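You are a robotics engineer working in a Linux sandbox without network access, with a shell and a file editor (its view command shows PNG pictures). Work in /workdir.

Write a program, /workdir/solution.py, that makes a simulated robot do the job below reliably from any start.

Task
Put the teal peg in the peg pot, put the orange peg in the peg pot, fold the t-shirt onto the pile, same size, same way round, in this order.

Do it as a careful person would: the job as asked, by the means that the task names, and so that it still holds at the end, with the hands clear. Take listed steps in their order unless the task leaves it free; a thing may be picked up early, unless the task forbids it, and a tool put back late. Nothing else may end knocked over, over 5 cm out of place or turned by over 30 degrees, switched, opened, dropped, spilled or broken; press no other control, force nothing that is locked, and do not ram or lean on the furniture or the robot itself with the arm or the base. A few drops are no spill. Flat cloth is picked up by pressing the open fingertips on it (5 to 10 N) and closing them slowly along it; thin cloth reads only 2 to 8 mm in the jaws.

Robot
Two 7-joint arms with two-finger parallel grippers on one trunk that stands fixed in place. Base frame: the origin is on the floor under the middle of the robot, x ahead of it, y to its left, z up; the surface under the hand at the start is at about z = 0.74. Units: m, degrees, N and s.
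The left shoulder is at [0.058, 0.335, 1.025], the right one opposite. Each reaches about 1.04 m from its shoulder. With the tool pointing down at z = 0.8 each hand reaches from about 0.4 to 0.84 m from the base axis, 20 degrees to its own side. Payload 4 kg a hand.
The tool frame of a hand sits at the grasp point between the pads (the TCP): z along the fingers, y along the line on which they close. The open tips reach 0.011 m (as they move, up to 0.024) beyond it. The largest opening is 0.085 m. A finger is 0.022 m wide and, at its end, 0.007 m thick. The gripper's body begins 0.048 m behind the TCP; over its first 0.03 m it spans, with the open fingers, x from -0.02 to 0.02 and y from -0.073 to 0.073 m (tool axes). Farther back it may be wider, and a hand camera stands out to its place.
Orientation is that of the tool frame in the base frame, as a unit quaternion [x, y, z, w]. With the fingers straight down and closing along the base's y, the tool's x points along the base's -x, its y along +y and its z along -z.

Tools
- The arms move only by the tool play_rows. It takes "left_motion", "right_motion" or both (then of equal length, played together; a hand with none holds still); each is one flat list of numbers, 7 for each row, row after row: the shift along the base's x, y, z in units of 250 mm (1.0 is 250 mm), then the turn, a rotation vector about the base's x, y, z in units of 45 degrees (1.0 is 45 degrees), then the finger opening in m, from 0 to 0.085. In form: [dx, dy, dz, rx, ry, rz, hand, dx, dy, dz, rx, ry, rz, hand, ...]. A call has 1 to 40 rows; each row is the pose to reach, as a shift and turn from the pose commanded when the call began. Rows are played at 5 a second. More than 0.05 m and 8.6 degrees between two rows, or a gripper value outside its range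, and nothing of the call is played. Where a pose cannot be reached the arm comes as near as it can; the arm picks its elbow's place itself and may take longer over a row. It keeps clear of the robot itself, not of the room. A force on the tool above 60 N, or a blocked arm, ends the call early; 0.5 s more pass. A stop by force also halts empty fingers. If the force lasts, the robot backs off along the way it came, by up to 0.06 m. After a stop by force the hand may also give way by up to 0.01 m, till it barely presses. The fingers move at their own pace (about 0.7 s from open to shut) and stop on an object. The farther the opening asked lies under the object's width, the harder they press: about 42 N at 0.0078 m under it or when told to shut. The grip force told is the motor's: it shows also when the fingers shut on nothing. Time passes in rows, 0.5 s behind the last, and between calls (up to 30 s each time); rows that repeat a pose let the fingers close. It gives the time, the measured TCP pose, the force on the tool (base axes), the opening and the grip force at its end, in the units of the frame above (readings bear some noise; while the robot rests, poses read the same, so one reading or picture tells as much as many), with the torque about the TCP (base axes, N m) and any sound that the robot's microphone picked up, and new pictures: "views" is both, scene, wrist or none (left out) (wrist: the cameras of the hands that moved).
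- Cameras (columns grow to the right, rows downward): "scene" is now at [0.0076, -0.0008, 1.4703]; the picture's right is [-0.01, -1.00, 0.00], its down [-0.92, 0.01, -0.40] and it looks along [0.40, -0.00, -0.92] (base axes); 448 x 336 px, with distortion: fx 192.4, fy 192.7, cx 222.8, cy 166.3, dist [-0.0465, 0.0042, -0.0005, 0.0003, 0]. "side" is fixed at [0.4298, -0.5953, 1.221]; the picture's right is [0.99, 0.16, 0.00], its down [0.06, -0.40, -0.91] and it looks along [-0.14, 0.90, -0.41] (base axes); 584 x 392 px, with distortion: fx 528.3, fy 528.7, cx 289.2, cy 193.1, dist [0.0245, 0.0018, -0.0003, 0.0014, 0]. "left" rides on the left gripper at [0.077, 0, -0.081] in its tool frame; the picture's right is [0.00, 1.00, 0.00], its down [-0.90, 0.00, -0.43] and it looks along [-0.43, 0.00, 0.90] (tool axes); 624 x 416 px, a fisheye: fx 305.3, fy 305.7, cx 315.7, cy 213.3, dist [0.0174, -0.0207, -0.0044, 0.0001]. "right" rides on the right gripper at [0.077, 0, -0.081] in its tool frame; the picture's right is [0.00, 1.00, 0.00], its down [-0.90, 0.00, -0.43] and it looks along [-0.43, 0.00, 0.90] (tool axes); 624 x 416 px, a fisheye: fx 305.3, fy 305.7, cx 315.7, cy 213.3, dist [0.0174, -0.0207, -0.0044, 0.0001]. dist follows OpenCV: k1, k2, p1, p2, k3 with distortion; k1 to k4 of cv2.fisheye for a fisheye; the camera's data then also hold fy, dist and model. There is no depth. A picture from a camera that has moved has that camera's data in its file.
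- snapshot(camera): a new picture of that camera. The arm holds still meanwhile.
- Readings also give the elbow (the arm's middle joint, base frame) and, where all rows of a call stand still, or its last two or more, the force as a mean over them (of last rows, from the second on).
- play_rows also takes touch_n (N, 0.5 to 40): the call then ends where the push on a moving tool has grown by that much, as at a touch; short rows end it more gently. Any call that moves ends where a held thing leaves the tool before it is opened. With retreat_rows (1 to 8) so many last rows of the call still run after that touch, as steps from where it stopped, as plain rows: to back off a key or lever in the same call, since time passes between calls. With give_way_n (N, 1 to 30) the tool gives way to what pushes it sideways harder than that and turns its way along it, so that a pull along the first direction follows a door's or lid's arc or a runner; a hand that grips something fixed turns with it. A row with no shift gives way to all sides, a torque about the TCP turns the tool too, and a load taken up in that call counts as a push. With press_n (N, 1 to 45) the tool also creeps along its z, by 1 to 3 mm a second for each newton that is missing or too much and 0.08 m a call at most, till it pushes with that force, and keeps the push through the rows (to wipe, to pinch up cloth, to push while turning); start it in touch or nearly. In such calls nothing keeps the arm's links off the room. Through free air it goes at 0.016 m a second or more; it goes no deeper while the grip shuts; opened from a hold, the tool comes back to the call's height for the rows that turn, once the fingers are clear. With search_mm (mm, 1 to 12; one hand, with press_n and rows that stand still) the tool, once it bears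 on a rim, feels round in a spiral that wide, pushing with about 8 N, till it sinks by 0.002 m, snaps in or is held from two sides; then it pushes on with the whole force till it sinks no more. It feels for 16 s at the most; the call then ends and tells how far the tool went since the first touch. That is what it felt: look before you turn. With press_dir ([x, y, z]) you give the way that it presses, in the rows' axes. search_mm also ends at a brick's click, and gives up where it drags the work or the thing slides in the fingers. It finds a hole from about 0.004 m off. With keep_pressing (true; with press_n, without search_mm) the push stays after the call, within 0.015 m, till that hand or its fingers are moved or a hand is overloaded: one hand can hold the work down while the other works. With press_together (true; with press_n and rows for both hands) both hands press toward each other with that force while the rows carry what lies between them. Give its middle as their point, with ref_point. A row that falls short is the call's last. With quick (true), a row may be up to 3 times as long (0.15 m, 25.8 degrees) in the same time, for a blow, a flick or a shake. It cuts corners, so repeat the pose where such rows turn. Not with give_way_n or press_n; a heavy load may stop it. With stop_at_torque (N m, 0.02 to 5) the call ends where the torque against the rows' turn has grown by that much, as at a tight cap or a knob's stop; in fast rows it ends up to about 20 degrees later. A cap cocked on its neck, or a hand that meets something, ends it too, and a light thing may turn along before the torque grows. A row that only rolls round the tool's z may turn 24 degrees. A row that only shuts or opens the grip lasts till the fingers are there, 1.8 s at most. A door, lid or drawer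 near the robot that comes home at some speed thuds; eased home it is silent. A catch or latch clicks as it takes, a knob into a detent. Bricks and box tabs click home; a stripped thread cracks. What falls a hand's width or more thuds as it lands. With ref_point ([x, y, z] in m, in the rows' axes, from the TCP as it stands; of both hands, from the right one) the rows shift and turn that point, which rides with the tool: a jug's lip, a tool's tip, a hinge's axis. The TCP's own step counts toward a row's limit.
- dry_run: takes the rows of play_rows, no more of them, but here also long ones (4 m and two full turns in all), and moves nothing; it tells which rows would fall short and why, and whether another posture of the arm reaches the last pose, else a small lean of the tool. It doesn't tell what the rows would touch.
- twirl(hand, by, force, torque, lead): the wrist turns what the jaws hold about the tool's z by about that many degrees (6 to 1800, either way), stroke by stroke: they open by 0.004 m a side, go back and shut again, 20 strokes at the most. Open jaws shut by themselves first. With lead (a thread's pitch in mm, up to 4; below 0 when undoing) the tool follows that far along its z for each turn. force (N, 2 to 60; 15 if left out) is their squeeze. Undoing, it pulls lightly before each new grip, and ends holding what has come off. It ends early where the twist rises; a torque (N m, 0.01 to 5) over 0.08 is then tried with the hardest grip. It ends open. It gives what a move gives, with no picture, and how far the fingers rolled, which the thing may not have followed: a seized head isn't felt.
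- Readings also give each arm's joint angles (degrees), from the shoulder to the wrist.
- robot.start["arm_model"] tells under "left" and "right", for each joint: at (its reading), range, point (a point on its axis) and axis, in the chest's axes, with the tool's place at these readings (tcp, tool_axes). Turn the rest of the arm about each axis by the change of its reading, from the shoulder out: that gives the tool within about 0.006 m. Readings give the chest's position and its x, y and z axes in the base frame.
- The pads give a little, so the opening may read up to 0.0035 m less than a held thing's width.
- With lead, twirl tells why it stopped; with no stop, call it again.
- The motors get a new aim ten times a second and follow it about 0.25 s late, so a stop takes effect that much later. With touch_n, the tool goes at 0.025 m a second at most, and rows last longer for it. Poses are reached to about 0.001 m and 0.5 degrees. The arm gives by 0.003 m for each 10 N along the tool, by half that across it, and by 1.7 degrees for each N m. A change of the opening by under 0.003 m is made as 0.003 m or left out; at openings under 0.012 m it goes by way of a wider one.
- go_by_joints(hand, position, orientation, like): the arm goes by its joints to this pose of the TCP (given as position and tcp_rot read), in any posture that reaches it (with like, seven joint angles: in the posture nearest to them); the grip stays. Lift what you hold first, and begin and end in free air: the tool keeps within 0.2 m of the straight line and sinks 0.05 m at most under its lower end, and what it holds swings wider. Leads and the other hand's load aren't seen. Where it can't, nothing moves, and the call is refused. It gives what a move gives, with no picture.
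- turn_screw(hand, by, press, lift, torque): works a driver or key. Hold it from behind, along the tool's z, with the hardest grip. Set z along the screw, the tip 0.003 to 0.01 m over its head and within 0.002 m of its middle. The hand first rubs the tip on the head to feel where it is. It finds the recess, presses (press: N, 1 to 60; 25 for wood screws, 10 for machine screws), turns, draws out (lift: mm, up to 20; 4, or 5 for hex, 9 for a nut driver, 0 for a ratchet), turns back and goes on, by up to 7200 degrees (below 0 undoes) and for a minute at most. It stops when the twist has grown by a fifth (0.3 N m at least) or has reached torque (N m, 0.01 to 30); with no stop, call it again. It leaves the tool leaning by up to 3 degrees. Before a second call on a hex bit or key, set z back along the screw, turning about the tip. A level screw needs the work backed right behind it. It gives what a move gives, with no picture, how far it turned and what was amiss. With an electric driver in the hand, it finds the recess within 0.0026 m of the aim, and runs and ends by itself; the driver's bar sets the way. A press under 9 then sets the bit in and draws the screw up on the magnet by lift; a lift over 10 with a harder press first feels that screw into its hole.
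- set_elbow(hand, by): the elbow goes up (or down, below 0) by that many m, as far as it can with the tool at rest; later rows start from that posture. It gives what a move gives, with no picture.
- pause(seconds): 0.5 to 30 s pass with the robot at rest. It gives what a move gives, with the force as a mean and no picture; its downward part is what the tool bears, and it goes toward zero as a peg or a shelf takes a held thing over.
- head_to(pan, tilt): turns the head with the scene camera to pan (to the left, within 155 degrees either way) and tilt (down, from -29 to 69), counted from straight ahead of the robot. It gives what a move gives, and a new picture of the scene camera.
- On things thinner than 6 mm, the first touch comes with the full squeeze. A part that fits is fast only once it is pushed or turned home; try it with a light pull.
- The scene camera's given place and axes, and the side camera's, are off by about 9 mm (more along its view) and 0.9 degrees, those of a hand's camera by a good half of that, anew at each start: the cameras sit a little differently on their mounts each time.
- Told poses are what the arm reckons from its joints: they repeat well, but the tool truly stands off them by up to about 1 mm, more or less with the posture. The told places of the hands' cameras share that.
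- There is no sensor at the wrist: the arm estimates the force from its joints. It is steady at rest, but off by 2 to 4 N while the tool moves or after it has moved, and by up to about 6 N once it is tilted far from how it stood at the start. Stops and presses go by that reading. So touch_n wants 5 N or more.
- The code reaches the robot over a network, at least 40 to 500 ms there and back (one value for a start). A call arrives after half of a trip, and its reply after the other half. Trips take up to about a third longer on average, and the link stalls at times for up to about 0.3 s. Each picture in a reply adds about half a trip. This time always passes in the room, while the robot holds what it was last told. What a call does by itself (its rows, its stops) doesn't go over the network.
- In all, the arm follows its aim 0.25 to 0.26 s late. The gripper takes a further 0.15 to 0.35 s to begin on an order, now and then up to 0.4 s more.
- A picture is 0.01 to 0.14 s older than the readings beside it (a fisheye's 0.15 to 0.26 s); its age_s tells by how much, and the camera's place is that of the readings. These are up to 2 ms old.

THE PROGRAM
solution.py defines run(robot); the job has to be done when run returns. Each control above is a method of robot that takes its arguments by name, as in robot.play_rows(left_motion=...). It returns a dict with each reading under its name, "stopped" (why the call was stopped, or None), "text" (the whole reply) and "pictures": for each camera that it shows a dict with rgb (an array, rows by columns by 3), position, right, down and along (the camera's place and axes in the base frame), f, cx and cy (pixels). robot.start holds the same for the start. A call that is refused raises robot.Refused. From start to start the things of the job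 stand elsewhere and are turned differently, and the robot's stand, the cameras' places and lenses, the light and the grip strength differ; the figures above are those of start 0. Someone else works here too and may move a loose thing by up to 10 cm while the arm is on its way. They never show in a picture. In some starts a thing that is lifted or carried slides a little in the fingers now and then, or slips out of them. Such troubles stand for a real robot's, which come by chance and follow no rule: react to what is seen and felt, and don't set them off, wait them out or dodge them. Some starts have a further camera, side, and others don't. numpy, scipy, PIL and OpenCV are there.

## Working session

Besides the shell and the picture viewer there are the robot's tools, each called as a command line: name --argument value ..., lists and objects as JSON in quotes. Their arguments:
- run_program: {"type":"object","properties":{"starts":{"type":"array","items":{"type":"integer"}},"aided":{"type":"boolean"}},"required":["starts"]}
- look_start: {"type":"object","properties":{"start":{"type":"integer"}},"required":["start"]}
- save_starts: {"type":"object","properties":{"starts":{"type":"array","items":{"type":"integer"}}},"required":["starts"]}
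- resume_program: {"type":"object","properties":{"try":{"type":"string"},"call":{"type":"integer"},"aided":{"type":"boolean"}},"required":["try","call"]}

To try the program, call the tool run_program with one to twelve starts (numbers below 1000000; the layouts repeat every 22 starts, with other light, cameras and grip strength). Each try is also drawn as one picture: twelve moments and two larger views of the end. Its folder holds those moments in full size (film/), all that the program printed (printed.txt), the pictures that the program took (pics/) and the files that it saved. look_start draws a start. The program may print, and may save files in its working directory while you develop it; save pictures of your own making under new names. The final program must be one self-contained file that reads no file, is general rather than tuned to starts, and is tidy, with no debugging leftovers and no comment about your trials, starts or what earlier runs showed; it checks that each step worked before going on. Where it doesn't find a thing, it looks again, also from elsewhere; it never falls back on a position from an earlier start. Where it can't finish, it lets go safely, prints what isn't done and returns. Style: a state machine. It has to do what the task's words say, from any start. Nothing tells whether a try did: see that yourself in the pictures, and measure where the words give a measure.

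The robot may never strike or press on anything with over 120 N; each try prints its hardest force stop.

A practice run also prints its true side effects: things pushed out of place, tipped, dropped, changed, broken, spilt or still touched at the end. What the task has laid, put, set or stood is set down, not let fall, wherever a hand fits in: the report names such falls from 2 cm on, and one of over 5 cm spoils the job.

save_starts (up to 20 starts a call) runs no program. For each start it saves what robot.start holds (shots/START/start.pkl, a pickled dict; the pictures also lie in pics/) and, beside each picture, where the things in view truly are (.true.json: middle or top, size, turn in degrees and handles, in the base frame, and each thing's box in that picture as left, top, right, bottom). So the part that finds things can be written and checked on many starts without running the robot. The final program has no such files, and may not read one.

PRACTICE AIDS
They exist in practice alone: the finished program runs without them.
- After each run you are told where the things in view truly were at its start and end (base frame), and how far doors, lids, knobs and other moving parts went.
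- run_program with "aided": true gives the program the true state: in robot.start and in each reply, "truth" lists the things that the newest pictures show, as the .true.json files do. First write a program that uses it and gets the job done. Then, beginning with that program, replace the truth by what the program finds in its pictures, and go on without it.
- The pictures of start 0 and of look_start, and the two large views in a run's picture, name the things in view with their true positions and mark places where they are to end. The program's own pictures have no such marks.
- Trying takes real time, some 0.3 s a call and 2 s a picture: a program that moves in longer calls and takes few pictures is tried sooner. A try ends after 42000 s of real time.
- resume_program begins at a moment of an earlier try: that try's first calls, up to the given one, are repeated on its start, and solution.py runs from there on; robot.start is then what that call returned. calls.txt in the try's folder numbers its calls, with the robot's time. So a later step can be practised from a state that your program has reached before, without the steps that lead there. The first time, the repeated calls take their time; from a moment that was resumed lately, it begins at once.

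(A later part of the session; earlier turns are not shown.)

```bash
cd /workdir; cat src/55_folding.py src/57_stacking.py src/60_job.py
```

```text
# ---------------------------------------------------------------- folding

SHIRT_LENGTH, CUFF_SPAN = 0.435, 0.445
# What a fold's round edge takes from the packet's width and from its length.
SIDE_ROUNDING, END_ROUNDING = 0.007, 0.015
SIDE_SPREAD = 0.007
HEM_SWEEP, THIN_GAIN, CROSS_LEFT = 0.03, 0.008, 0.069
# The room that the cloth and the hands need about a lane, as discs (ahead, to either side, radius).
ROOM_FACE_UP = [(0.03, 0.15, 0.05), (0.1, 0.16, 0.0), (0.17, 0.21, 0.03), (0.23, 0.21, 0.01), (0.28, 0.2, 0.0)]
ROOM_FACE_DOWN = [(0.0, 0.07, 0.0), (0.05, 0.15, 0.0), (0.12, 0.21, 0.04), (0.2, 0.17, 0.0), (0.27, 0.16, 0.0),
                  (0.34, 0.16, 0.0), (0.42, 0.16, 0.04)]


class Folding:
    """The two-handed moves that make a heap into a folded t-shirt.

    A lane is a frame on the table that looks away from the robot; the shirt is laid along it.
    """

    def __init__(self, handling):
        self.handling, self.arms, self.scene = handling, handling.arms, handling.scene

    def along(self, lane, half_span, *way):
        """Stations with the hands side by side over a lane, at points (ahead, height); the jaws close along it."""
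        def pose(hand, ahead, height):
            yaw = self.arms.pose[hand].yaw
            point = at(lane.point(ahead, SIDE[hand] * half_span), TABLE + height)
            return self.arms.reaching(hand, point, yaw + wrap(lane.angle + 90 - yaw, 180), 0.0)

        return [{hand: pose(hand, *point) for hand in HANDS} for point in way]

    def lay_by_cuffs(self, heap, lane):
        """Lifts the heap by the cuffs, which stick out of it, and lays it with its hem toward the robot."""
        arms, handling, table = self.arms, self.handling, self.scene.table.frame
        cuffs = farthest_corners(heap, table.left)

        def grip(hand, twist):
            point = cuffs[hand].point(0.012, 0)
            yaw = arms.yaw_closing(hand, point, cuffs[hand].angle + 90 + twist, table.angle + 200 + 90 * SIDE[hand])
            return Grip(arms.standing(hand, at(point, self.scene.level(point) + 0.0005), yaw, 0.04), cuffs[hand].ahead)

        for twists in sorted(product(range(-60, 61, 20), repeat=2), key=np.linalg.norm):
            grips = {hand: grip(hand, twist) for hand, twist in zip(HANDS, twists)}
            if handling.has_room(grips):
                break
        half = CUFF_SPAN / 2 - 0.011
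        self.along(lane, half, (0.27, 0.11))
        handling.pinch(grips, approach=0.2)
        handling.carry(*self.along(lane, 0.17, (0.05, 0.336)), *self.along(lane, half, (-0.02, 0.346)))
        handling.carry(*self.along(lane, half, (0.27, 0.11)), *self.along(lane, half - 0.02, (0.26, 0.012)), step=0.04)
        handling.let_go(both(lambda hand: PINCH_OPENING))

    def lay_by_hem(self, shirt, lane):
        """Hangs the shirt from the corners of its hem and draws it out, face down and collar toward the robot."""
        arms, handling, bite = self.arms, self.handling, 0.034
        left, right = (shirt.frame.point(*shirt.extreme([-1.5, SIDE[hand]], ahead=(0, 0.08))) for hand in HANDS)
        shirt = Spread(shirt.outline, Frame((left + right) / 2, heading(left - right) - 90))

        def grip(hand):
            side = SIDE[hand]
            end = shirt.end(-1, side * (np.linalg.norm(left - right) / 2 - 0.015))
            edge = Frame(shirt.frame.point(end, side * (shirt.side(side, end + 0.025) - 0.009)), shirt.frame.angle)
            return handling.at_edge(hand, edge, bite, shirt.frame.angle + 90)

        grips = handling.pinch(both(grip))
        half = np.linalg.norm(grips["left"].taken - grips["right"].taken) / 2 + 0.004
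        end = SHIRT_LENGTH - bite + 0.012
        lifted = {hand: arms.reaching(hand, pose.tips + at(shirt.frame.ahead * 0.04, 0.2), pose.yaw, 0.0)
                  for hand, pose in arms.pose.items()}
        handling.carry(lifted, *self.along(lane, half, (0.04, 0.42), (-0.03, end + 0.025)))
        handling.carry(*self.along(lane, half, (end - 0.22, 0.23), (end - 0.03, 0.03), (end, 0.008)))
        handling.release(both(lambda hand: at(lane.ahead * 0.03, 0)))

    def lay_by_shoulders(self, shirt, lane):
        """Hangs the shirt from its shoulders and draws it out once more, still face down."""
        handling, half, bite = self.handling, 0.13, 0.024
        handling.pinch(both(lambda hand: handling.at_edge(hand, shirt.shoulder(SIDE[hand], half + 0.004), bite,
                                                          shirt.frame.angle + 90)))
        held = 0.04 + bite
        hang = SHIRT_LENGTH - held + 0.03
        handling.carry(*self.along(lane, half, (0.15, 0.22), (0.36, hang), (0.5, hang + 0.01)))
        handling.carry(*self.along(lane, half, (held + 0.21, 0.22), (held + 0.02, 0.03), (held - 0.005, 0.008)))
        handling.release(both(lambda hand: at(lane.ahead * -0.02, 0.008)))

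    def fold_side(self, shirt, own, line, cuff_height):
        """Folds the side of the hand `own` in, about a line that far from the middle.

        That hand takes the hem's corner, and the other one reaches across for the cuff.
        """
        arms, handling, frame = self.arms, self.handling, shirt.frame
        side, across = SIDE[own], OTHER[own]

        def edge(ahead, turn):
            return Frame(frame.point(ahead, side * shirt.side(side, ahead)), frame.angle - side * turn)

        def folded(hand, grip, stretch, height, yaw, lean):
            ahead, left = frame.local(grip.taken)
            out = min(2 * (line + SIDE_ROUNDING) - side * left, side * left) - THIN_GAIN * (arms.width(hand) < 0.0026)
            return arms.reaching(hand, at(frame.point(ahead + stretch, side * out), TABLE + height), yaw, 0.0, lean)

        sleeve = shirt.extreme([-0.2, side], ahead=(0.08, 0.14))[0] - 0.015
        cuff_edge, hem_edge = edge(sleeve, 50), edge(shirt.extreme([1, side])[0] - 0.025, 90)
        leaning = handling.at_edge(across, cuff_edge, 0.027, lean=36 * unit(arms.bearing(across, cuff_edge.origin))).pose
        arms.make_way_for(across)
        cuff = handling.pinch({across: handling.at_edge(across, cuff_edge, 0.028, leaning.yaw)})[across]
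        arms.move({across: arms.reaching(across, arms.pose[across].tips + UP * 0.012, leaning.yaw, 0.0, leaning.lean)})
        hem = handling.pinch({own: handling.at_edge(own, hem_edge, 0.026, lean=20 * frame.ahead)}, approach=0.2)[own]
        handling.swing({own: folded(own, hem, 0.005, 0.01, hem.pose.yaw, hem.pose.lean),
                        across: folded(across, cuff, -0.005, cuff_height, leaning.yaw - side * 60, leaning.lean * 0.3)}, 0.6)
        handling.release({own: at(-side * frame.left * HEM_SWEEP, 0), across: at(-side * frame.left * 0.03, 0)})
        home = at(frame.point(sleeve, -side * 0.1), TABLE + 0.1)
        arms.move({**arms.rising([own], 0.92), across: arms.reaching(across, home, leaning.yaw, PINCH_OPENING, leaning.lean / 2)})

    def fold_across(self, shirt, length):
        """Folds the collar's half over the hem's half, to that length."""
        handling, frame = self.handling, shirt.frame
        yaw = frame.angle + (270 if frame.origin @ frame.left > 0 else 90)

        def grip(hand):
            left = SIDE[hand] * CROSS_LEFT
            edge = Frame(frame.point(shirt.end(-1, left), left), frame.angle)
            return handling.at_edge(hand, edge, 0.036, yaw, -SIDE[hand] * 12 * frame.left, opening=0.04)

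        def folded(hand, grip):
            ahead, left = frame.local(grip.taken)
            point = at(frame.point(2 * (length + END_ROUNDING) - ahead, left), TABLE + 0.022)
            return self.arms.reaching(hand, point, grip.pose.yaw, 0.0, grip.pose.lean)

        grips = handling.pinch(both(grip))
        handling.swing({hand: folded(hand, grip) for hand, grip in grips.items()}, 0.55)
        handling.release(both(lambda hand: at(frame.ahead * 0.05, 0)))


# ---------------------------------------------------------------- stacking

# The way down onto the pile: how far ahead of their last place the hands are, how high, and how much slack they give.
LANDING = [(0.0, 0.12, 0.0), (0.0, 0.066, 0.0), (0.0, 0.03, 0.0), (0.0, 0.01, 0.0)]
HOLD_AT, CARRY_LEAN, BEST_SKEW, MOST_SKEW = 0.11, 35, 30, 30
EDGE_SWEEP, LONGEST_PULL = 0.06, 0.13


class Transfer:
    """A way to carry the folded shirt onto the pile between both hands.

    The hands hold it on a line through its middle, which is turned from straight across
    by `skew` degrees. Where the hand `behind` can't reach far enough, the shirt is set down
    short by `shortfall` along that line, and the other hand pulls it the rest of the way.
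    """

    def __init__(self, handling, shirt, skew):
        self.arms, self.shirt, self.skew = handling.arms, shirt, skew
        pile = handling.scene.pile.frame
        self.goal = Frame(pile.point(-shirt.length / 2, 0), pile.angle)
        self.behind = OTHER[self.arms.nearest(pile.origin)]
        self.shortfall = math.inf
        with suppress(Stuck):
            middle = shirt.frame.point(HOLD_AT, 0)
            self.grips = both(lambda hand: handling.around_edge(hand, shirt.edge(SIDE[hand], middle, skew), TABLE))
            self.plan({hand: grip.shut(grip.pose) for hand, grip in self.grips.items()})

    def plan(self, held):
        self.held = held
        self.shortfall = next((short for short in np.arange(0, LONGEST_PULL + 0.03, 0.004) if self.within_reach(short)), math.inf)

    def within_reach(self, short):
        try:
            return all(np.linalg.norm(pose.lean) < 72 for station in self.landing(short) for pose in station.values())
        except Stuck:
            return False

    def outward(self, hand, place=None):
        return SIDE[hand] * unit((place or self.goal).angle + 90 + self.skew)

    def short_of_goal(self, short):
        return Frame(self.goal.origin + short * self.outward(self.behind), self.goal.angle)

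    def holding(self, place, ahead, height, slack):
        """The poses that have the shirt in that frame, so far ahead and so high over the pile's top."""
        def pose(hand):
            frame, held, outward = self.shirt.frame, self.held[hand], self.outward(hand, place)
            point = at(place.point(*frame.local(held.tips[:2]) + [ahead, 0]) - outward * slack, PILE_TOP + height)
            return self.arms.reaching(hand, point, held.yaw + place.angle - frame.angle, 0.0, -outward * CARRY_LEAN)

        return both(pose)

    def flight(self):
        start, end = self.shirt.frame, self.short_of_goal(self.shortfall)
        ahead, height, slack = LANDING[0]
        return [self.holding(Frame(start.origin + (end.origin - start.origin) * t, start.angle + (end.angle - start.angle) * t),
                             ahead * t, height, slack) for t in np.linspace(0, 1, 5)]

    def landing(self, short):
        return [self.holding(self.short_of_goal(short), *stage) for stage in LANDING[1:]]


class Stacking:
    """The moves that bring the folded shirt onto the pile."""

    def __init__(self, handling):
        self.handling, self.arms = handling, handling.arms

    def carry_over(self, shirt, most_skew):
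        """Takes the shirt by both its sides and carries it, level, onto the pile."""
        handling = self.handling
        transfers = [Transfer(handling, shirt, skew) for skew in range(most_skew, -most_skew - 1, -10)]
        transfer = min(transfers, key=lambda transfer: transfer.shortfall + 0.0005 * abs(abs(transfer.skew) - BEST_SKEW))
        if transfer.shortfall > LONGEST_PULL:
            raise Stuck("the hands can't both reach the pile")
        handling.pinch(transfer.grips, least=ALL_LAYERS)
        transfer.plan(dict(self.arms.pose))
        handling.carry(*transfer.flight(), step=0.035)
        handling.carry(*transfer.landing(transfer.shortfall), step=0.02)
        sweeps = both(lambda hand: at(transfer.outward(hand) * EDGE_SWEEP, 0))
        if transfer.shortfall > 0.006:
            handling.release({transfer.behind: sweeps[transfer.behind]})
            self.pull(OTHER[transfer.behind], -transfer.shortfall * transfer.outward(transfer.behind))
        else:
            handling.release(sweeps)

    def shift(self, outline, shift):
        """Moves the shirt that lies on the pile, by the edge that looks the way it has to go."""
        edge = Spread(outline, Frame(outline.centre, heading(shift) - 90)).edge(1, outline.centre)
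        hand = self.arms.nearest(edge.origin)
        self.arms.make_way_for(hand)
        self.handling.pinch({hand: self.handling.around_edge(hand, edge, PILE_TOP + 0.002)}, least=ALL_LAYERS)
        self.pull(hand, shift)

    def pull(self, hand, shift):
        """Draws the shirt over the pile by the held edge, which is lifted to make up for the cloth's give."""
        held, way = self.arms.pose[hand], unit(heading(shift))
        lift = 0.025 + 0.5 * min(np.linalg.norm(shift), 0.06)
        points = [at(held.tips[:2] + shift * share, PILE_TOP + height) for share, height in ((0.2, lift), (0.8, lift), (1, 0.01))]
        self.handling.carry(*[{hand: self.arms.reaching(hand, point, held.yaw, 0.0, -way * CARRY_LEAN)} for point in points], step=0.02)
        self.handling.release({hand: at(way * EDGE_SWEEP, 0)})


# ---------------------------------------------------------------- the job

TOLERANCE = 0.025


class Job:
    """The state machine. Each state returns the next one, and the last returns None."""

    ATTEMPTS = 4

    def __init__(self, robot):
        self.arms = Arms(robot)
        self.scene = Scene(robot, self.arms)
        self.handling = Handling(self.arms, self.scene)
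        self.folding, self.stacking = Folding(self.handling), Stacking(self.handling)
        self.visits = Counter()
        self.potted = {}
        self.shirt = None
        self.stacked = False

    def run(self):
        state = self.survey
        while state:
            self.visits[state] += 1
            if self.visits[state] > self.ATTEMPTS:
                raise Stuck(f"the step {state.__name__} keeps failing")
            try:
                state = state()
            except Slipped:
                state = self.recover(state)

    def recover(self, state):
        """Lets go after a miss or a slip, and sees whether that step can be done again."""
        self.handling.put_down()
        if state in (self.spread_by_cuffs, self.straighten):
            return state
        self.shirt = self.scene.spread(self.shirt.frame, self.shirt.length)
        return self.first_ready(state)

    def first_ready(self, *states):
        """The first of these states for which the shirt lies as it must; failing all, the folding begins anew."""
        shirt = self.shirt
        face_down = shirt.length > 0.33 and not self.scene.print_shows(shirt.outline)
        drawn_out = face_down and shirt.length > 0.39
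        ready = {
            self.turn_over: shirt.length > 0.22 and shirt.span > 0.35 and 0.24 < shirt.width(0.15, 0.4) < 0.35,
            self.smooth_out: face_down and shirt.span > 0.3 and shirt.width(0.52, 0.92) > 0.2,
            self.fold_left_side: drawn_out and shirt.span > 0.26,
            self.fold_right_side: drawn_out and shirt.local[:, 1].max() < 0.125,
            self.fold_across: drawn_out and shirt.span < 0.22,
            self.stack: shirt.length < 0.3 and shirt.span < 0.25,
        }
        return next((state for state in states if ready[state]), self.spread_by_cuffs)

    def not_done(self):
        pegs = [f"the {colour} peg isn't in the pot" for colour in PEGS if colour not in self.potted]
        return pegs if self.stacked else pegs + ["the t-shirt isn't folded neatly on the pile"]

    def survey(self):
        self.scene.overview()
        self.scene.look_at_pile()
        self.scene.look_at_pot()
        return self.put_teal_peg

    def put_teal_peg(self):
        return self.put_orange_peg if self.put_peg("teal") else self.put_teal_peg

    def put_orange_peg(self):
        if not self.put_peg("orange"):
            return self.put_orange_peg
        self.scene.look_at_mat()
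        return self.spread_by_cuffs

    def put_peg(self, colour):
        """Tries to put a peg into the pot, and tells whether it lies there now."""
        scene, handling = self.scene, self.handling
        hand = self.arms.nearest(scene.pot.centre)
        middle = handling.take_peg(hand, scene.peg(colour, hand))
        if middle is None:
            return False
        for _ in range(self.ATTEMPTS):
            if not handling.holds_peg(hand) or handling.set_peg(hand, middle, self.potted.values()):
                break
            scene.look_at_pot(hand, grip=0.0)
        else:
            raise Stuck(f"the {colour} peg doesn't go into the pot")
        self.potted = scene.pegs_in_pot()
        return colour in self.potted

    def spread_by_cuffs(self):
        lane = self.scene.lane(ROOM_FACE_UP)
        self.folding.lay_by_cuffs(self.scene.heap(), lane)
        self.shirt = self.scene.spread(lane, 0.27)
        return self.first_ready(self.turn_over)

    def turn_over(self):
        lane = self.scene.lane(ROOM_FACE_DOWN)
        self.folding.lay_by_hem(self.shirt, lane)
        self.shirt = self.scene.spread(lane, SHIRT_LENGTH)
        return self.first_ready(self.smooth_out)

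    def smooth_out(self):
        lane = self.scene.lane(ROOM_FACE_DOWN)
        self.folding.lay_by_shoulders(self.shirt.centred(0.52, 0.92), lane)
        shirt = self.scene.spread(lane, SHIRT_LENGTH).centred(0.52, 0.92)
        self.shirt = shirt.through_neck()
        smooth = shirt.length > 0.405 and shirt.width(0.52, 0.92) > 0.3 and abs(shirt.neck()) < 0.025
        if smooth or self.visits[self.smooth_out] > 2:
            return self.first_ready(self.fold_left_side, self.smooth_out)
        return self.first_ready(self.smooth_out)

    def fold_left_side(self):
        self.folding.fold_side(self.shirt, "left", self.scene.pile.width / 2 - SIDE_SPREAD, 0.01)
        self.shirt = self.scene.spread(self.shirt.frame, self.shirt.length)
        return self.first_ready(self.fold_right_side, self.fold_left_side)

    def fold_right_side(self):
        """Makes up for half of what the left fold came out too wide or too narrow."""
        line = self.scene.pile.width / 2 - SIDE_SPREAD
        surplus = np.median([self.shirt.side(1, ahead) for ahead in np.linspace(0.06, 0.4, 9)]) - line
        self.folding.fold_side(self.shirt, "right", line - np.clip(surplus / 2, -0.005, 0.012), 0.022)
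        self.shirt = self.scene.spread(self.shirt.frame, self.shirt.length)
        return self.first_ready(self.fold_across, self.fold_right_side)

    def fold_across(self):
        strip, length = self.shirt.centred(0.15, 0.9), self.scene.pile.length
        self.folding.fold_across(strip, length)
        self.shirt = self.scene.spread(Frame(strip.frame.point(length, 0), strip.frame.angle), length)
        return self.first_ready(self.stack, self.fold_across)

    def stack(self):
        self.scene.look_at_pile()
        self.stacking.carry_over(self.shirt.centred(0.15, 0.8), MOST_SKEW if self.visits[self.stack] == 1 else 10)
        return self.straighten

    def straighten(self):
        """Compares the shirt with the pile, and pulls it into place if it lies too far off."""
        pile, outline = self.scene.pile, self.scene.on_pile()
        if outline is None or pile.distance(outline.centre) > 0:
            return self.recover(self.stack)
        box = outline.box(pile.frame.angle)
        offset = pile.frame.local(box.centre)
        surplus = abs(np.array([box.length - pile.length, box.width - pile.width]))
        misfit = abs(offset) + surplus / 2
        self.stacked = max(*misfit, *surplus) <= TOLERANCE
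        axis = misfit.argmax()
        if misfit[axis] < 0.85 * TOLERANCE or abs(offset[axis]) < 0.01 or self.visits[self.straighten] > 2:
            return self.finish
        self.stacking.shift(outline, -offset[axis] * unit(pile.frame.angle + 90 * axis))
        return self.straighten

    def finish(self):
        """Makes sure that both pegs are still in the pot, and draws the hands back."""
        self.potted = self.scene.pegs_in_pot()
        for colour in PEGS:
            if colour not in self.potted:
                self.put_peg(colour)
                return self.finish
        self.arms.rest(*HANDS)
        return None


def run(robot):
    job = Job(robot)
    try:
        job.run()
    except (Stuck, robot.Refused) as reason:
        print("Giving up:", reason)
        with suppress(Stuck, robot.Refused):
            job.handling.put_down()
            job.arms.rest(*HANDS)
    for missing in job.not_done():
        print("Not done:", missing)
```

```bash
cd /workdir; cat dev/foot.py dev/var.py dev/fake2.py dev/build.sh
```

```text
# ---- development harness
import time, os, re, sys, pickle, traceback
T0 = time.time()
N = int(re.search(r"start(\d+)", os.getcwd()).group(1))
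LOG = open('log.txt', 'w')
TAG = ['init']; CNT = [0]
def log(*a):
    print(*a, file=LOG, flush=True)
class Spy:
    def __init__(s, robot):
        s.r = robot; s.start = robot.start; s.Refused = robot.Refused
    def __getattr__(s, name):
        f = getattr(s.r, name)
        def g(**k):
            CNT[0] += 1
            try: r = f(**k)
            except s.Refused as e:
                log(CNT[0], TAG[0], name, 'REFUSED', e); raise
            n = max([len(k[m]) // 7 for m in ('left_motion', 'right_motion') if m in k], default=0)
            who = sys._getframe(1); chain = []
            while who and len(chain) < 6:
                chain.append(who.f_code.co_name); who = who.f_back
            chain = [c for c in chain if c not in ('play', 'move', 'g', 'run', '<lambda>', 'w')][:2]
            if 'left_position' in r:
                log(f"{CNT[0]} [+{time.time()-T0:.0f}] {TAG[0]} {'<'.join(chain)} {name} n{n} t{r['time_s']} {r['stopped'] or ''}",
                    *[f"| {h[0]} {np.round(r[h+'_position'],3).tolist()} F{r[h+'_wrist_force']} w{r[h+'_gripper_width']} j{np.round(r[h+'_joint angles']).astype(int).tolist()}" for h in HANDS if name != 'play_rows' or h + '_motion' in k])
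            for l in r['text'].split('\n'):
                if not re.match(r'(time_s|left_|right_|left joints|right joints|chest|head pan)', l): log('     !', l[:300])
            if r.get('pictures'):
                for t in r.get('truth') or []:
                    if 'yellow' in t['name'] and 'own_corners' in t: log('      TRUE own', t['own_corners'], 'neck', t['neck'], 'open', t['lies_open'], 'top', t['top_z'], 'corners', t['corners']); break
                pickle.dump(r, open(f'r{CNT[0]:03d}_{TAG[0]}.pkl', 'wb'))
            return r
        return g
def _wrap_state(name):
    f = getattr(Job, name)
    def w(self):
        TAG[0] = name; log('==', name); return f(self)
    w.__name__ = name; setattr(Job, name, w)
for _n, _v in list(vars(Job).items()):
    if callable(_v) and hasattr(_v, '__code__') and _v.__code__.co_argcount == 1 and _n != 'run': _wrap_state(_n)
_carry = Handling.carry
def carry(self, *a, **k):
    ok = _carry(self, *a, **k)
    if SNAP and 'side' in self.arms.robot.start['pictures']: self.arms.robot.snapshot(camera='side')
    if SNAP and 'stack' in TAG[0]: self.arms.robot.snapshot(camera='scene')
    return ok
Handling.carry = carry
_pinch = Handling.pinch
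def pinch(self, poses, *a, **k):
    c = CNT[0] + 1; ok = _pinch(self, poses, *a, **k)
    log('    PINCH', dict(tag=TAG[0], call=c, hands={h: (p.tips.round(4).tolist(), round(float(p.yaw), 1), float(p.grip), float(self.arms.width(h)) * bool(ok)) for h, p in ((h, g.pose) for h, g in (ok or poses).items())}))
    return ok
Handling.pinch = pinch
def _spy_result(cls, name):
    f = getattr(cls, name)
    def w(self, *a, **k):
        v = f(self, *a, **k)
        d = lambda fr: dict(origin=np.round(fr.origin, 4).tolist(), angle=round(float(fr.angle), 1))
        if isinstance(v, Frame): log('   ', name, d(v))
        elif isinstance(v, Box): log('   ', name, a[0], d(v.frame), round(v.length, 3), round(v.width, 3))
        elif isinstance(v, Spread): log('   ', name, d(v.frame), 'len', round(v.length, 3), 'area', round(v.outline.area, 4))
        pickle.dump({h: self.offset[h] for h in HANDS}, open('offsets.pkl', 'wb'))
        return v
    setattr(cls, name, w)
for _n in ('lane', 'search', 'spread'): _spy_result(Scene, _n)
def resume(robot, batch, call, state):
    d = f'/workdir/runs/{batch}_start{N}'
    first = pickle.load(open(d + '/r000_start.pkl', 'rb')); pickle.dump(first, open('r000_start.pkl', 'wb'))
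    spy = Spy(robot); spy.start = {**first, **robot.start}; CNT[0] = call
    job = Job(spy); scene = job.scene; spy.start = first; scene.wood = Job(spy).scene.wood
    scene.offset = pickle.load(open(d + '/offsets.pkl', 'rb')); scene.clarity = both(lambda h: 1.0)
    scene.table = find_table(Photo(first['pictures']['scene'], scene.wood['scene']))
    keep = {}
    for l in open(d + '/log.txt'):
        m = re.match(r'(\d+) \[', l)
        if m and int(m.group(1)) > call: break
        m = re.match(r' +(search \w+|spread) (\{.*\}) (?:len )?(\S+) (?:area )?(\S+)', l)
        if m: keep[m.group(1)] = l; f = eval(m.group(2)); keep[m.group(1), 0] = Box(Frame(np.array(f['origin']), f['angle']), float(m.group(3)), float(m.group(4)))
    for k, l in keep.items():
        if isinstance(k, str): log(l.rstrip())
    scene.pile, scene.pot = keep['search pile', 0], keep['search pot', 0]; scene.mat = scene.pot
    scene.roughly.update(pile=scene.pile.centre, pot=scene.pot.centre)
    b = keep['spread', 0]
    pickle.dump(robot.start, open(f'r{call:03d}_resumed.pkl', 'wb')); pickle.dump(scene.offset, open('offsets.pkl', 'wb'))
    if all(h in robot.start['pictures'] for h in HANDS):
        job.shirt = Spread(find_shirt([scene.photo(h) for h in HANDS], b.frame.point(b.length / 2, 0), CLOTH), b.frame)
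        job.shirt = job.shirt.centred(*((0.52, 0.92) if 'side' in state or 'smooth' in state else (0.15, 0.8))) if state != 'fold_second_side' else job.shirt
    job.survey = getattr(job, state)
    try: job.run()
    except Stuck as reason: print('Stuck:', reason)
_run = run
def run(robot):
    P.update(VAR.get(N, {})); log(P)
    try:
        if N in RESUME: return resume(robot, *RESUME[N])
        pickle.dump(robot.start, open('r000_start.pkl', 'wb'))
        _run(Spy(robot))
    except Exception:
        log(traceback.format_exc()); print(traceback.format_exc()[-300:])
SNAP = True
RESUME = {}
VAR = {99: dict(), 121: dict(skew=20), 100: dict(), 122: dict(skew=20, drag_h=.08), 108: dict(sh_sweep=.03), 103: dict(sh_sweep=.03), 97: dict(),
       87: dict(s=.12), 105: dict(s=.115, sh_sweep=.03), 106: dict(s=.14), 107: dict(taut=.004, sh_sweep=.03), 110: dict(s=.125, carry_lean=50)}
# offline stand-in: kinematics + flat rendering + scripted cloth
import sys,pickle,json,os,copy,io,contextlib,traceback
sys.path.insert(0,'/workdir/dev')
import numpy as np,cv2
from scipy.spatial.transform import Rotation as Rot
from kin import Kin
from base import heap_frame
H=('left','right')
def u(a): return np.array([np.cos(np.radians(a)),np.sin(np.radians(a))])
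def place(o,a,P): P=np.asarray(P,float); return np.asarray(o)[:2]+P[:,:1]*u(a)+P[:,1:]*u(a+90)
def rect(o,a,l,w): return place(o,a,[(l/2,w/2),(-l/2,w/2),(-l/2,-w/2),(l/2,-w/2)])
def sym(h): return h+[(a,-l) for a,l in h[::-1]]
HEAP=[(0.008,0.117),(-0.04,0.115),(-0.09,0.095),(-0.09,0.07),(-0.11,0.02),(-0.09,-0.04),(-0.05,-0.08),(0,-0.105),(0.033,-0.111),(0.1,-0.04),(0.11,0.02),(0.09,0.05),(0.015,0.06)]
LAY1=sym([(-0.2,0.155),(0,0.155),(-0.005,0.215),(0.02,0.21),(0.075,0.135),(0.11,0.045)])
FLAT=sym([(0,0.045),(0.012,0.06),(0.042,0.135),(0.13,0.222),(0.195,0.17),(0.185,0.155),(0.435,0.155)])
def segd(a,b,c,d):
    t=np.linspace(0,1,9)[:,None];P=a+(b-a)*t;v=d-c;s=np.clip((P-c)@v/max(v@v,1e-12),0,1)[:,None]
    return np.linalg.norm(P-c-s*v,axis=1).min()
PILES=pickle.load(open('/workdir/tmp/world.pkl','rb'))
class Fake:
    class Refused(Exception): pass
    def __init__(s,n):
        s.start=pickle.load(open(f'/workdir/shots/{n}/start.pkl','rb')); s.W=copy.deepcopy(PILES[n%22])
        s.K={h:Kin(s.start,h) for h in H}; s.q={h:s.K[h].q0.copy() for h in H}
        s.cmd={h:(np.array(s.start[h+'_position']),Rot.from_quat(s.start[h+'_tcp_rot'])) for h in H}
        s.g={h:0.085 for h in H}; s.held={h:None for h in H}; s.t=0; s.stage=0; s.awake=0; s.calls=0; s.npics=0
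        s.cloth=place(*s.W['heap'],HEAP); s.cz=0.744; s.rays={}; s.tag=''; s.stat={}; s.info={}; s.head=s.start['head pan, tilt']
    def worst(s,k,v):
        d=s.stat.setdefault(s.tag,{}); 
        if v<d.get(k,9e9): d[k]=v; s.info[s.tag,k]=f"(c{s.calls} "+' '.join(f'{np.round(s.cmd[h][0],2)}' if k!='lim' else f'{np.degrees(s.q[h]).round().astype(int)}' for h in H)+')'
    def caps(s,h):
        p,R,_,P=s.K[h].fk(s.q[h]); z=R[:,2]; w=s.g[h]/2+0.025
        return [(P[1],P[3],.046),(P[3],P[5],.046),(P[5],p-.12*z,.046),(p-.12*z,p-.07*z,.038),(p-.05*z+R[:,1]*(w-.01),p-.05*z-R[:,1]*(w-.01),.02),(p-.04*z,p+.012*z,.012),(p+R@[.077,0,-.09],p+R@[.04,0,-.1],.02)]
    def check(s):
        C={h:s.caps(h) for h in H}
        s.worst('arms',min(segd(a,b,c,d)-r-r2 for a,b,r in C['left'] for c,d,r2 in C['right']))
        for h in H:
            s.worst('lim',np.degrees(np.minimum(s.q[h]-s.K[h].lim[:,0],s.K[h].lim[:,1]-s.q[h])[[0,1,2,4,5,6]].min()))
            s.worst('-j3',-abs(np.degrees(s.q[h][2])))
            for i,(a,b,r) in enumerate(C[h][2:]):
                P=np.linspace(a,b,5)
                if i!=3: s.worst('table',P[:,2].min()-r-0.74)
                for k,(l,w,top) in (('pot',(.12,.1,.786)),('pile',(.26,.21,.791))):
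                    if i==3 and (k=='pot' and 'peg' in s.tag or k=='pile' and s.tag.startswith('stack')): continue
                    o,an=s.W[k]; L=np.abs((P[:,:2]-o)@np.array([u(an),u(an+90)]).T)-[l/2,w/2]
                    s.worst(k,np.linalg.norm(np.maximum(np.c_[L,P[:,2]-top],0),axis=1).min()-r)
    def tips(s,h): return s.cmd[h][0]+s.cmd[h][1].apply([0,0,.024])
    def reply(s,cams,text=''):
        r={'stopped':None,'text':text,'time_s':round(s.t,1),'pictures':{}}; s.calls+=1
        for h in H:
            r[h+'_position']=s.cmd[h][0].tolist(); r[h+'_tcp_rot']=s.cmd[h][1].as_quat().tolist(); r[h+'_wrist_force']=[0,0,0];r[h+'_grasp_force']=0
            r[h+'_gripper_width']=s.g[h] if s.g[h]>0 or not s.held[h] else (0.007 if s.held[h][0]=='cloth' else 0.0187); r[h+'_joint angles']=np.degrees(s.q[h]).round(1).tolist()
        if os.environ.get('V'): sys.stderr.write(f"{s.tag[:14]:14s} "+' | '.join(f"{np.round(s.cmd[h][0],2)} {np.degrees(s.q[h]).round().astype(int)}" for h in H)+'\n')
        for c in cams: r['pictures'][c]=s.render(c); s.npics+=1
        return r
    def render(s,c):
        p=dict(s.start['pictures'][c])
        if c=='scene':
            A=Rot.from_euler('ZY',[s.head[0],s.head[1]],degrees=True).as_matrix(); p['right'],p['down'],p['along']=-A[:,1],-A[:,2],A[:,0]
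        else:
            pos,R=s.cmd[c]; p['position']=pos+R.apply([.077,0,-.081]); p['right'],p['down'],p['along']=R.apply([[0,1,0],[-.9028,0,-.4301],[-.4301,0,.9028]])
        hh,ww=p['rgb'].shape[:2]
        if c not in s.rays:
            Km=np.array([[p['f'],0,p['cx']],[0,p['fy'],p['cy']],[0,0,1.]]);px=np.dstack(np.meshgrid(np.arange(ww),np.arange(hh))).reshape(-1,1,2).astype(float)
            f=(cv2.fisheye.undistortPoints if p['model']=='fisheye' else cv2.undistortPoints)(px,Km,np.array(p['dist'],float))[:,0]; s.rays[c]=np.c_[np.clip(f,-10,10),np.ones(len(f))].astype(np.float32)
        d=s.rays[c]@np.array([p['right'],p['down'],p['along']],np.float32); d=d[:,:2]/np.minimum(d[:,2:],-0.05)
        im=np.full((hh,ww,3),115,np.uint8)
        def paint(poly,z,col):
            lo=poly.min(0)-.01;res=max(0.0007,np.ptp(poly,axis=0).max()/700);M=np.zeros(tuple((np.ptp(poly,axis=0)[::-1]/res+.02/res).astype(int)+2),np.uint8);cv2.fillPoly(M,[np.round((poly-lo)/res).astype(np.int32)],1)
            g=((np.array(p['position'][:2])-lo+d*(z-p['position'][2]))/res).astype(np.float32).reshape(hh,ww,2)
            im[cv2.remap(M,g[...,0],g[...,1],cv2.INTER_NEAREST)>0]=col
        W=s.W
        paint(rect(*W['table'],.8,1.2),.74,(184,160,123)); paint(rect(*W['mat'],.14,.24),.746,(110,125,140))
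        paint(rect(*W['pile'],.218,.178),.782,(70,110,190)); paint(rect(W['pile'][0]-.07*u(W['pile'][1]),0,.03,.03),.791,(200,50,60))
        paint(rect(*W['pot'],.12,.1),.786,(170,25,35))
        for k,col in (('teal',(30,150,160)),('orange',(235,120,50))):
            if not any(v and v[0]==k for v in s.held.values()): paint(rect(*W[k],.076,.02),.753,col)
        paint(s.cloth,s.cz,(215,190,55)); p['rgb']=im; return p
    def released(s,T):
        s.stage+=1
        if len(T)==2: m=(T['left']+T['right'])[:2]/2; d=T['left']-T['right']; a=np.degrees(np.arctan2(d[1],d[0]))-90
        t=s.tag
        if t=='spread_by_cuffs': s.cloth=place(m,a,LAY1); return
        if t in('turn_over','smooth_out'): s.o=m-u(a)*(0.41 if t=='turn_over' else 0.065); s.a=a; s.loc=np.array(FLAT)
        if t=='fold_first_side': s.loc[:,1]=np.minimum(s.loc[:,1],.095)
        if t=='fold_second_side': s.loc[:,1]=np.maximum(s.loc[:,1],-.095)
        if t.startswith('fold_across'):
            if (m-s.o)@u(s.a)>.229: s.loc[:,0]=np.where(s.loc[:,0]>.229,.229,.458-s.loc[:,0])
            else: s.loc[:,0]=np.minimum(s.loc[:,0],.229)
        if t.startswith('stack'): s.cloth=rect(*s.W['pile'],.229,.19); s.cz=.797
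        else: s.cloth=place(s.o,s.a,s.loc)
    def play_rows(s,views=None,**k):
        M={h:np.array(k[h+'_motion']).reshape(-1,7) for h in H if h+'_motion' in k}; n=len(list(M.values())[0]); assert 1<=n<=40 and all(len(m)==n for m in M.values())
        O=dict(s.cmd); text=''; stop=None
        for i in range(n):
            rel={}
            for h,m in M.items():
                p=O[h][0]+m[i,:3]*.25; R=Rot.from_rotvec(m[i,3:6]*45,degrees=True)*O[h][1]
                d=np.linalg.norm(p-s.cmd[h][0]);a=np.degrees((R*s.cmd[h][1].inv()).magnitude()); assert d<=.05 and a<=8.6,(d,a)
                s.q[h],e,er=s.K[h].step(s.q[h],p,R.as_matrix()); s.cmd[h]=(p,R)
                s.worst('-err',-e)
                if m[i,6]==0 and s.g[h]>0:
                    t=s.tips(h)
                    for c in ('teal','orange'):
                        if np.linalg.norm(t[:2]-s.W[c][0])<.03: s.held[h]=(c,R.inv().apply(np.r_[s.W[c][0],.753]-p),R.inv().apply(np.r_[u(s.W[c][1]),0]))
                    if not s.held[h] and t[2]<.8 and cv2.pointPolygonTest(s.cloth.astype(np.float32),tuple(t[:2]),True)>-.013: s.held[h]=('cloth',)
                    s.t+=.7
                if m[i,6]>0 and s.held[h]:
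                    if s.held[h][0]=='cloth': rel[h]=s.tips(h)
                    else: v=R.apply(s.held[h][2]); s.W[s.held[h][0]]=((p+R.apply(s.held[h][1]))[:2],np.degrees(np.arctan2(v[1],v[0])))
                    s.held[h]=None
                s.g[h]=m[i,6]
            if rel: s.released(rel); s.awake+=1.5
            s.check(); s.t+=.2
            if any(v and v[0]=='cloth' for v in s.held.values()): s.awake+=.2
        s.t+=.75
        if any(v and v[0]=='cloth' for v in s.held.values()): s.awake+=1.1
        return s.reply({'wrist':list(M),'both':list(M)+['scene'],'scene':['scene'],None:[]}[views],text)
    def go_by_joints(s,hand,position,orientation,like):
        R=Rot.from_quat(orientation); s.q[hand]=s.K[hand].step(np.radians(like),np.array(position),R.as_matrix(),iters=30)[0]; s.cmd[hand]=(np.array(position),R); s.t+=4; s.worst('unwind',1)
        return s.reply([])
    def head_to(s,pan,tilt): s.head=(pan,tilt); s.t+=1.5; return s.reply(['scene'])
    def pause(s,seconds): s.t+=seconds; return s.reply([])
def one(n,patch):
    G={'__name__':'sol'}; import glob,types
    m=types.ModuleType('sol'); sys.modules['sol']=m; G=m.__dict__
    for f in sorted(glob.glob('/workdir/src/*.py')): exec(compile(open(f).read(),f,'exec'),G)
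    G['Photo'].commonest_tint=lambda *a:np.array([.137,-.256])
    G['mount_offset']=lambda *a:(np.zeros(3),0.5)
    G['log']=lambda *a:print(*a[:4]) if 'SHORT' in a[0] else None; G['TAG']=['']
    if patch: G['P'].update(patch)
    R=Fake(n); J=G['Job']
    for name in [k for k,v in vars(J).items() if callable(v) and v.__code__.co_argcount==1 and k not in('run','__init__')]:
        def w(f,name=name):
            def g(self): R.tag=name; return f(self)
            g.__name__=name; return g
        setattr(J,name,w(getattr(J,name)))
    o=io.StringIO()
    with contextlib.redirect_stdout(o):
        try: G['run'](R)
        except Exception: print(' '.join(traceback.format_exc().split()[-30:]))
    LIM={'arms':.02,'lim':6,'-j3':-110,'table':.004,'pot':.006,'pile':.006,'-err':-.003,'unwind':2}
    bad=[f"{t}:{k}={v:.3g}{R.info[t,k] if k!='unwind' else ''}" for t,d in R.stat.items() for k,v in d.items() if v<LIM[k] and k!='unwind' and not(t=='survey' and k in('unwind','-j3'))]
    return f"{n} stage {R.stage} t {R.t:.0f} awake {R.awake:.0f} calls {R.calls} pics {R.npics} {' '.join(bad)} | {o.getvalue().strip()[-600:] if 'on pile' not in o.getvalue() else 'ok '+o.getvalue().split('on pile')[0].strip().replace('array','')}"
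if __name__=='__main__':
    from multiprocessing import Pool
    patch=eval(sys.argv[2]) if len(sys.argv)>2 else {}
    with Pool(2) as p:
        for l in p.starmap(one,[(n,patch) for n in eval(sys.argv[1])]): print(l)
cd /workdir; cat src/*.py dev/foot.py dev/var.py > solution.py
```

```bash
cd /workdir; for f in final looks across folds2 shrink lib; do echo "## $f"; cat dev/$f.py; done; ls runs | tail -15; ls runs/014_start106 | head -50
```

```text
## final
# final state on the pile, in the pile's frame: final.py BATCH [starts] cols
import sys; sys.path.insert(0,'/workdir/dev')
from looks import *
import re
b=sys.argv[1]; ims=[];lab=[]; res=0.001; half=0.16
def boxes(run):
    out=None
    for l in open(run+'/log.txt'):
        m=re.match(r' +search pile (\{.*\}) (\S+) (\S+)',l)
        if m: f=eval(m.group(1)); out=Box(Frame(np.array(f['origin']),f['angle']),float(m.group(2)),float(m.group(3)))
    return out
def view(phs,fr,z):
    a,l=np.meshgrid(np.arange(half,-half,-res),np.arange(half,-half,-res),indexing='ij'); P3=np.dstack([fr.point(a,l),np.full_like(a,z)])
    im=np.zeros(a.shape+(3,),np.uint8); best=np.full(a.shape,9.)
    for ph in phs:
        uv=ph.project(P3).astype(np.float32); I=cv2.remap(np.ascontiguousarray(ph.data['rgb'][...,::-1]),uv[...,0],uv[...,1],cv2.INTER_CUBIC)
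        d=np.linalg.norm(P3[...,:2]-ph.position[:2],axis=-1)+3*~ph.shows(ph.clear,P3); k=d<best; im[k]=I[k]; best[k]=d[k]
    return im
px=lambda q:np.round(np.stack([half-np.asarray(q)[...,1],half-np.asarray(q)[...,0]],-1)/res).astype(np.int32)
for n in eval(sys.argv[2]):
    run=f'/workdir/runs/{b}_start{n}'; pile=boxes(run)
    for tag in os.environ.get('TAGS','fold_across,inspect').split(','):
        fs=[(f,pickle.load(open(f,'rb'))) for f in sorted(glob.glob(f'{run}/r*_{tag}*.pkl'))]
        fs=[(f,r) for f,r in fs if 'right' in r['pictures'] or 'left' in r['pictures']]
        if not fs: ims.append(np.zeros((9,9,3),np.uint8)); lab.append(f'{n} none'); continue
        f,r=fs[-1] if tag!='inspect' else fs[0]; phs=photos(run,r); s=truth(r,'yellow')
        if tag=='inspect': fr=pile.frame; z=0.803
        else:
            z=0.765; o=find_shirt(phs,np.mean([p.position[:2] for p in phs],0)+[.03,0],0.755); bx=o.tightest_box(); fr=Frame(bx.centre,wrap(bx.frame.angle,90))
        im=view(phs,fr,z)
        cv2.polylines(im,[px(np.array([[1,1],[1,-1],[-1,-1],[-1,1]])*[.1145,.0945])],True,(255,0,0),1)
        if s:
            for q in s['own_corners']+[s['neck']]: cv2.circle(im,tuple(px(fr.local(q[:2]))),2,(0,0,255),-1)
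        ims.append(im); lab.append(f"{n} {tag[:6]} {s and s['top_z']}")
cv2.imwrite('/workdir/tmp/a.png',mont(ims,int(sys.argv[3]),lab))
## looks
# fused top-down views of every two-handed look of a batch:  looks.py BATCH [starts] [tags] [res]
import sys; sys.path.insert(0,'/workdir/dev')
from lib import *
import os
def photos(run,r):
    off=pickle.load(open(f'{run}/offsets.pkl','rb')); out=[]
    for h in HANDS:
        if h in r['pictures']:
            p=P_(r,h); out.append(Photo(r['pictures'][h],woods(run)[h],off[h],p.pos+p.rot.apply([0.011,0,tip_reach(min(.085,r[h+'_gripper_width']))])))
    return out
def fuse(phs,c,half=0.27,res=0.002,z=0.744):
    xs=np.arange(c[0]+half,c[0]-half,-res);ys=np.arange(c[1]+half,c[1]-half,-res); X,Y=np.meshgrid(xs,ys,indexing='ij'); P3=np.dstack([X,Y,np.full_like(X,z)])
    im=np.zeros(X.shape+(3,),np.uint8); best=np.full(X.shape,9.)
    for ph in phs:
        uv=ph.project(P3).astype(np.float32); I=cv2.remap(np.ascontiguousarray(ph.data['rgb'][...,::-1]),uv[...,0],uv[...,1],cv2.INTER_CUBIC)
        d=np.hypot(X-ph.position[0],Y-ph.position[1])+3*~ph.shows(ph.clear,P3); k=d<best; im[k]=I[k]; best[k]=d[k]
    px=lambda q:np.round(np.stack([c[1]+half-np.asarray(q)[...,1],c[0]+half-np.asarray(q)[...,0]],-1)/res).astype(np.int32)
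    for x in np.arange(0,1.3,.05):
        for y in np.arange(-1,1,.05): cv2.circle(im,tuple(px([x,y])),0,(255,0,0),-1)
    return im,px
if __name__=='__main__':
    b=sys.argv[1]; starts=eval(sys.argv[2]); tags=sys.argv[3].split(','); res=float(sys.argv[4]); cols=int(sys.argv[5]); mx=int(sys.argv[6]) if len(sys.argv)>6 else 1
    half=float(os.environ.get('HALF',.27)); ims=[];lab=[]
    for n in starts:
        run=glob.glob(f'/workdir/runs/{b}_start{n}*')[0]
        for tag in tags:
            k=0
            for f in sorted(glob.glob(f'{run}/r*_{tag}*.pkl')):
                r=pickle.load(open(f,'rb'))
                if not('left' in r['pictures'] and 'right' in r['pictures'] or tag=='inspect' and 'right' in r['pictures']): continue
                phs=photos(run,r); s=truth(r,'yellow'); c=np.array(s['centre'][:2]) if s else np.mean([p.position[:2] for p in phs],0)
                im,px=fuse(phs,c,half,res,0.8 if tag=='inspect' else .744); o=find_shirt(phs,c,0.8 if tag=='inspect' else CLOTH)
                if o is not None and os.environ.get('OUT'): cv2.polylines(im,[px(o.points)],True,(255,0,0),1)
                if s:
                    for q in s['own_corners']+[s['neck']]: cv2.circle(im,tuple(px(q[:2])),2,(0,0,255),-1)
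                ims.append(im);lab.append(f"{n} {os.path.basename(f)[1:-4][:14]}"); k+=1
                if k>=mx: break
            for _ in range(mx-k): ims.append(np.zeros((10,10,3),np.uint8));lab.append('')
    cv2.imwrite('/workdir/tmp/a.png',mont(ims,cols,lab))
## across
# packet after fold_across with the strip's outline (hem half blue, collar half mirrored red): across.py BATCH [starts]
import sys; sys.path.insert(0,'/workdir/dev')
from folds2 import *
ims=[];lab=[];res=.001;half=.16
for n in eval(sys.argv[2]):
    run=f'/workdir/runs/{sys.argv[1]}_start{n}'; S=spreads(run); PI=pinches(run)
    st=[s for s in S if s[0]=='fold_second_side'][-1][1].centred(.15,.9); pk=[s for s in S if s[0]=='fold_across'][-1]
    fr=Frame(st.frame.point(.229+.11,0),st.frame.angle); phs=photos(run,pk[3])
    a,l=np.meshgrid(np.arange(half,-half,-res),np.arange(half,-half,-res),indexing='ij'); P3=np.dstack([fr.point(a,l),np.full_like(a,.75)])
    im=np.zeros(a.shape+(3,),np.uint8); best=np.full(a.shape,9.)
    for ph in phs:
        uv=ph.project(P3).astype(np.float32); I=cv2.remap(np.ascontiguousarray(ph.data['rgb'][...,::-1]),uv[...,0],uv[...,1],cv2.INTER_CUBIC)
        d=np.linalg.norm(P3[...,:2]-ph.position[:2],axis=-1)+3*~ph.shows(ph.clear,P3); k=d<best; im[k]=I[k]; best[k]=d[k]
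    px=lambda q:np.round(np.stack([half-np.asarray(q)[...,1],half-np.asarray(q)[...,0]],-1)/res).astype(np.int32)
    L=st.local
    for p in px(L[L[:,0]>.229]-[.339,0])[::3]: cv2.circle(im,tuple(p),0,(255,0,0),-1)
    M=L[L[:,0]<.229]*[-1,1]+[.458-.339,0]
    for p in px(M)[::3]: cv2.circle(im,tuple(p),0,(0,0,255),-1)
    g=[p for p in PI if p['tag']=='fold_across'][-1]['hands']
    for h,v in g.items(): cv2.circle(im,tuple(px(st.frame.local(v[0][:2])*[-1,1]+[.458-.339,0])),3,(255,255,255),1)
    s=Spread(pk[1].outline,st.frame); loc=st.frame.local(s.outline.points)
    ims.append(im); lab.append(f"{n} {[round(v[3]*1000,1) for v in g.values()]}")
    print(n,'strip',round(st.length,3),'packet',(loc.min(0)*1000).round(),(loc.max(0)*1000).round(),np.ptp(loc,axis=0).round(3),'top',pk[2]['top_z'],'neck',st.frame.local(pk[2]['neck'][:2]).round(3),pk[2]['neck'][2])
cv2.imwrite('/workdir/tmp/a.png',mont(ims,6,lab))
## folds2
import sys; sys.path.insert(0,'/workdir/dev')
from folds import *
def pinches(run):
    return [eval(l.split('PINCH',1)[1]) for l in open(run+'/log.txt') if 'PINCH' in l]
if __name__=='__main__':
 for b in sys.argv[1].split(','):
  for run in sorted(glob.glob(f'/workdir/runs/{b}_start*')):
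    try:
        S=spreads(run); PI=pinches(run)
        flat=[s for s in S if s[0] in('turn_over','smooth_out')][-1]
        f1=[s for s in S if s[0]=='fold_first_side'][-1]; f2=[s for s in S if s[0]=='fold_second_side'][-1]
    except Exception as e: print(run[-12:],'x'); continue
    fr=f1[1].frame; A=(.06,.13,.22,.32,.40); mm=lambda v:np.round(np.array(v)*1000).astype(int).tolist()
    s0=Spread(flat[1].outline,fr); s1=Spread(f1[1].outline,fr); s2=Spread(f2[1].outline,fr)
    print(run[-12:],'neck',mm(fr.local(flat[2]['neck'][:2])[1]),'body',mm([s0.side(1,.3),s0.side(-1,.3)]),'slide1',mm([s0.side(-1,a)-s1.side(-1,a) for a in (.1,.3,.4)]),'slide2',mm([s1.side(1,a)-s2.side(1,a) for a in (.1,.3,.4)]))
    for tag,sg,s,tr,tr0 in (('fold_first_side',1,s1,f1[2],flat[2]),('fold_second_side',-1,s2,f2[2],f1[2])):
        g=[(h,mm(fr.local(v[0][:2])*[1,sg]),round(v[3]*1000,1)) for p in PI if p['tag']==tag for h,v in p['hands'].items()]
        oc=fr.local(np.array(tr['own_corners'])[:,:2]); oc0=fr.local(np.array(tr0['own_corners'])[:,:2]); ih=0 if sg>0 else 1; ic=3 if sg>0 else 2
        print('     ',mm([s.side(sg,a) for a in A]),'hem',mm(sg*oc0[ih,1]),'>',mm(sg*oc[ih,1]),'cuff',mm(sg*oc0[ic,1]),'>',mm(sg*oc[ic,1]),[x[1:] for x in g])
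## shrink
# hem corners, neck and fold end on the table and on the pile: shrink.py BATCHES
import sys; sys.path.insert(0,'/workdir/dev')
from folds2 import *
def pile_of(run):
    for l in open(run+'/log.txt'):
        m=re.match(r' +search pile (\{.*\}) (\S+) (\S+)',l)
        if m: f=eval(m.group(1)); out=Frame(np.array(f['origin']),f['angle'])
    return out
if __name__=='__main__':
 for b in sys.argv[1].split(','):
  for run in sorted(glob.glob(f'/workdir/runs/{b}_start*')):
    try:
        S=spreads(run); pk=[s for s in S if s[0]=='fold_across'][-1]; r=pickle.load(open(sorted(glob.glob(run+'/r*_inspect*.pkl'))[0],'rb'))
    except Exception: continue
    Pn=eval(open(run+'/log.txt').readline()); sh=[l.split()[1:3] for l in open(run+'/log.txt') if 'SHORT' in l]
    mm=lambda v:np.round(np.array(v)*1000).astype(int).tolist()
    c=pk[1].centred(.15,.8); t0=pk[2]; a0=c.frame.local(np.array(t0['own_corners'][:2]+[t0['neck']])[:,:2])-[np.median([c.end(-1,l) for l in (-.05,0,.05)])+.002,0]
    pf=pile_of(run); s=Spread(find_shirt(photos(run,r),pf.origin,PILE_TOP+.012),pf); t1=truth(r,'yellow')
    e=np.median([s.end(-1,l) for l in (-.05,0,.05)]); a1=s.frame.local(np.array(t1['own_corners'][:2]+[t1['neck']])[:,:2])-[e,0]
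    print(run[14:],'s',Pn.get('s'),'k',Pn.get('k'),sh[-1:],'table hem',mm(a0[:2,0]),'neck',mm(a0[2,0]),'| pile hem',mm(a1[:2,0]),'neck',mm(a1[2,0]),'| d',mm(a1[:,0]-a0[:,0]),'fold end',mm(pf.local(s.frame.point(e,0))[0]),'top',t0['top_z'],t1['top_z'])
## lib
import sys,glob,pickle,json,time
sys.path.insert(0,'/workdir/dev')
for _f in sorted(glob.glob('/workdir/src/*.py')): exec(compile(open(_f).read(),_f,'exec'))
from vw import rd,om
from mont import mont
from base import heap_frame
np.set_printoptions(precision=3,suppress=True,linewidth=200)
class P_:
    def __init__(s,r,h): s.pos=np.array(r[h+'_position']); s.rot=Rot.from_quat(r[h+'_tcp_rot'])
def truth(r,name):
    for t in r.get('truth') or []:
        if name in t['name'] and 'centre' in t: return t

import functools,types
Photo.__init__.__defaults__=(np.array([0.14,-0.26]),)+Photo.__init__.__defaults__[1:]
def scene_of(start):
    rb=types.SimpleNamespace(start=start); return Scene(rb,Arms(rb))
@functools.lru_cache(None)
def woods(run): return scene_of(pickle.load(open(run+'/r000_start.pkl','rb'))).wood
013_start98
013_start99
014_start100
014_start103
014_start105
014_start106
014_start107
014_start108
014_start110
014_start121
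014_start122
014_start87
014_start97
014_start99
015_start14
calls.txt
film
film.png
log.txt
offsets.pkl
pics
printed.txt
r000_start.pkl
r004_survey.pkl
r005_survey.pkl
r007_survey.pkl
r008_put_teal_peg.pkl
r017_put_teal_peg.pkl
r018_put_orange_peg.pkl
r027_put_orange_peg.pkl
r028_put_orange_peg.pkl
r030_spread_by_cuffs.pkl
r035_spread_by_cuffs.pkl
r037_spread_by_cuffs.pkl
r040_spread_by_cuffs.pkl
r045_turn_over.pkl
r047_turn_over.pkl
r049_turn_over.pkl
r054_smooth_out.pkl
r056_smooth_out.pkl
r058_smooth_out.pkl
r069_fold_first_side.pkl
r072_fold_first_side.pkl
r083_fold_second_side.pkl
r086_fold_second_side.pkl
r091_fold_across.pkl
r093_fold_across.pkl
r095_stack.pkl
r100_stack.pkl
r101_stack.pkl
r103_stack.pkl
r104_stack.pkl
r107_inspect.pkl
solution.py
```

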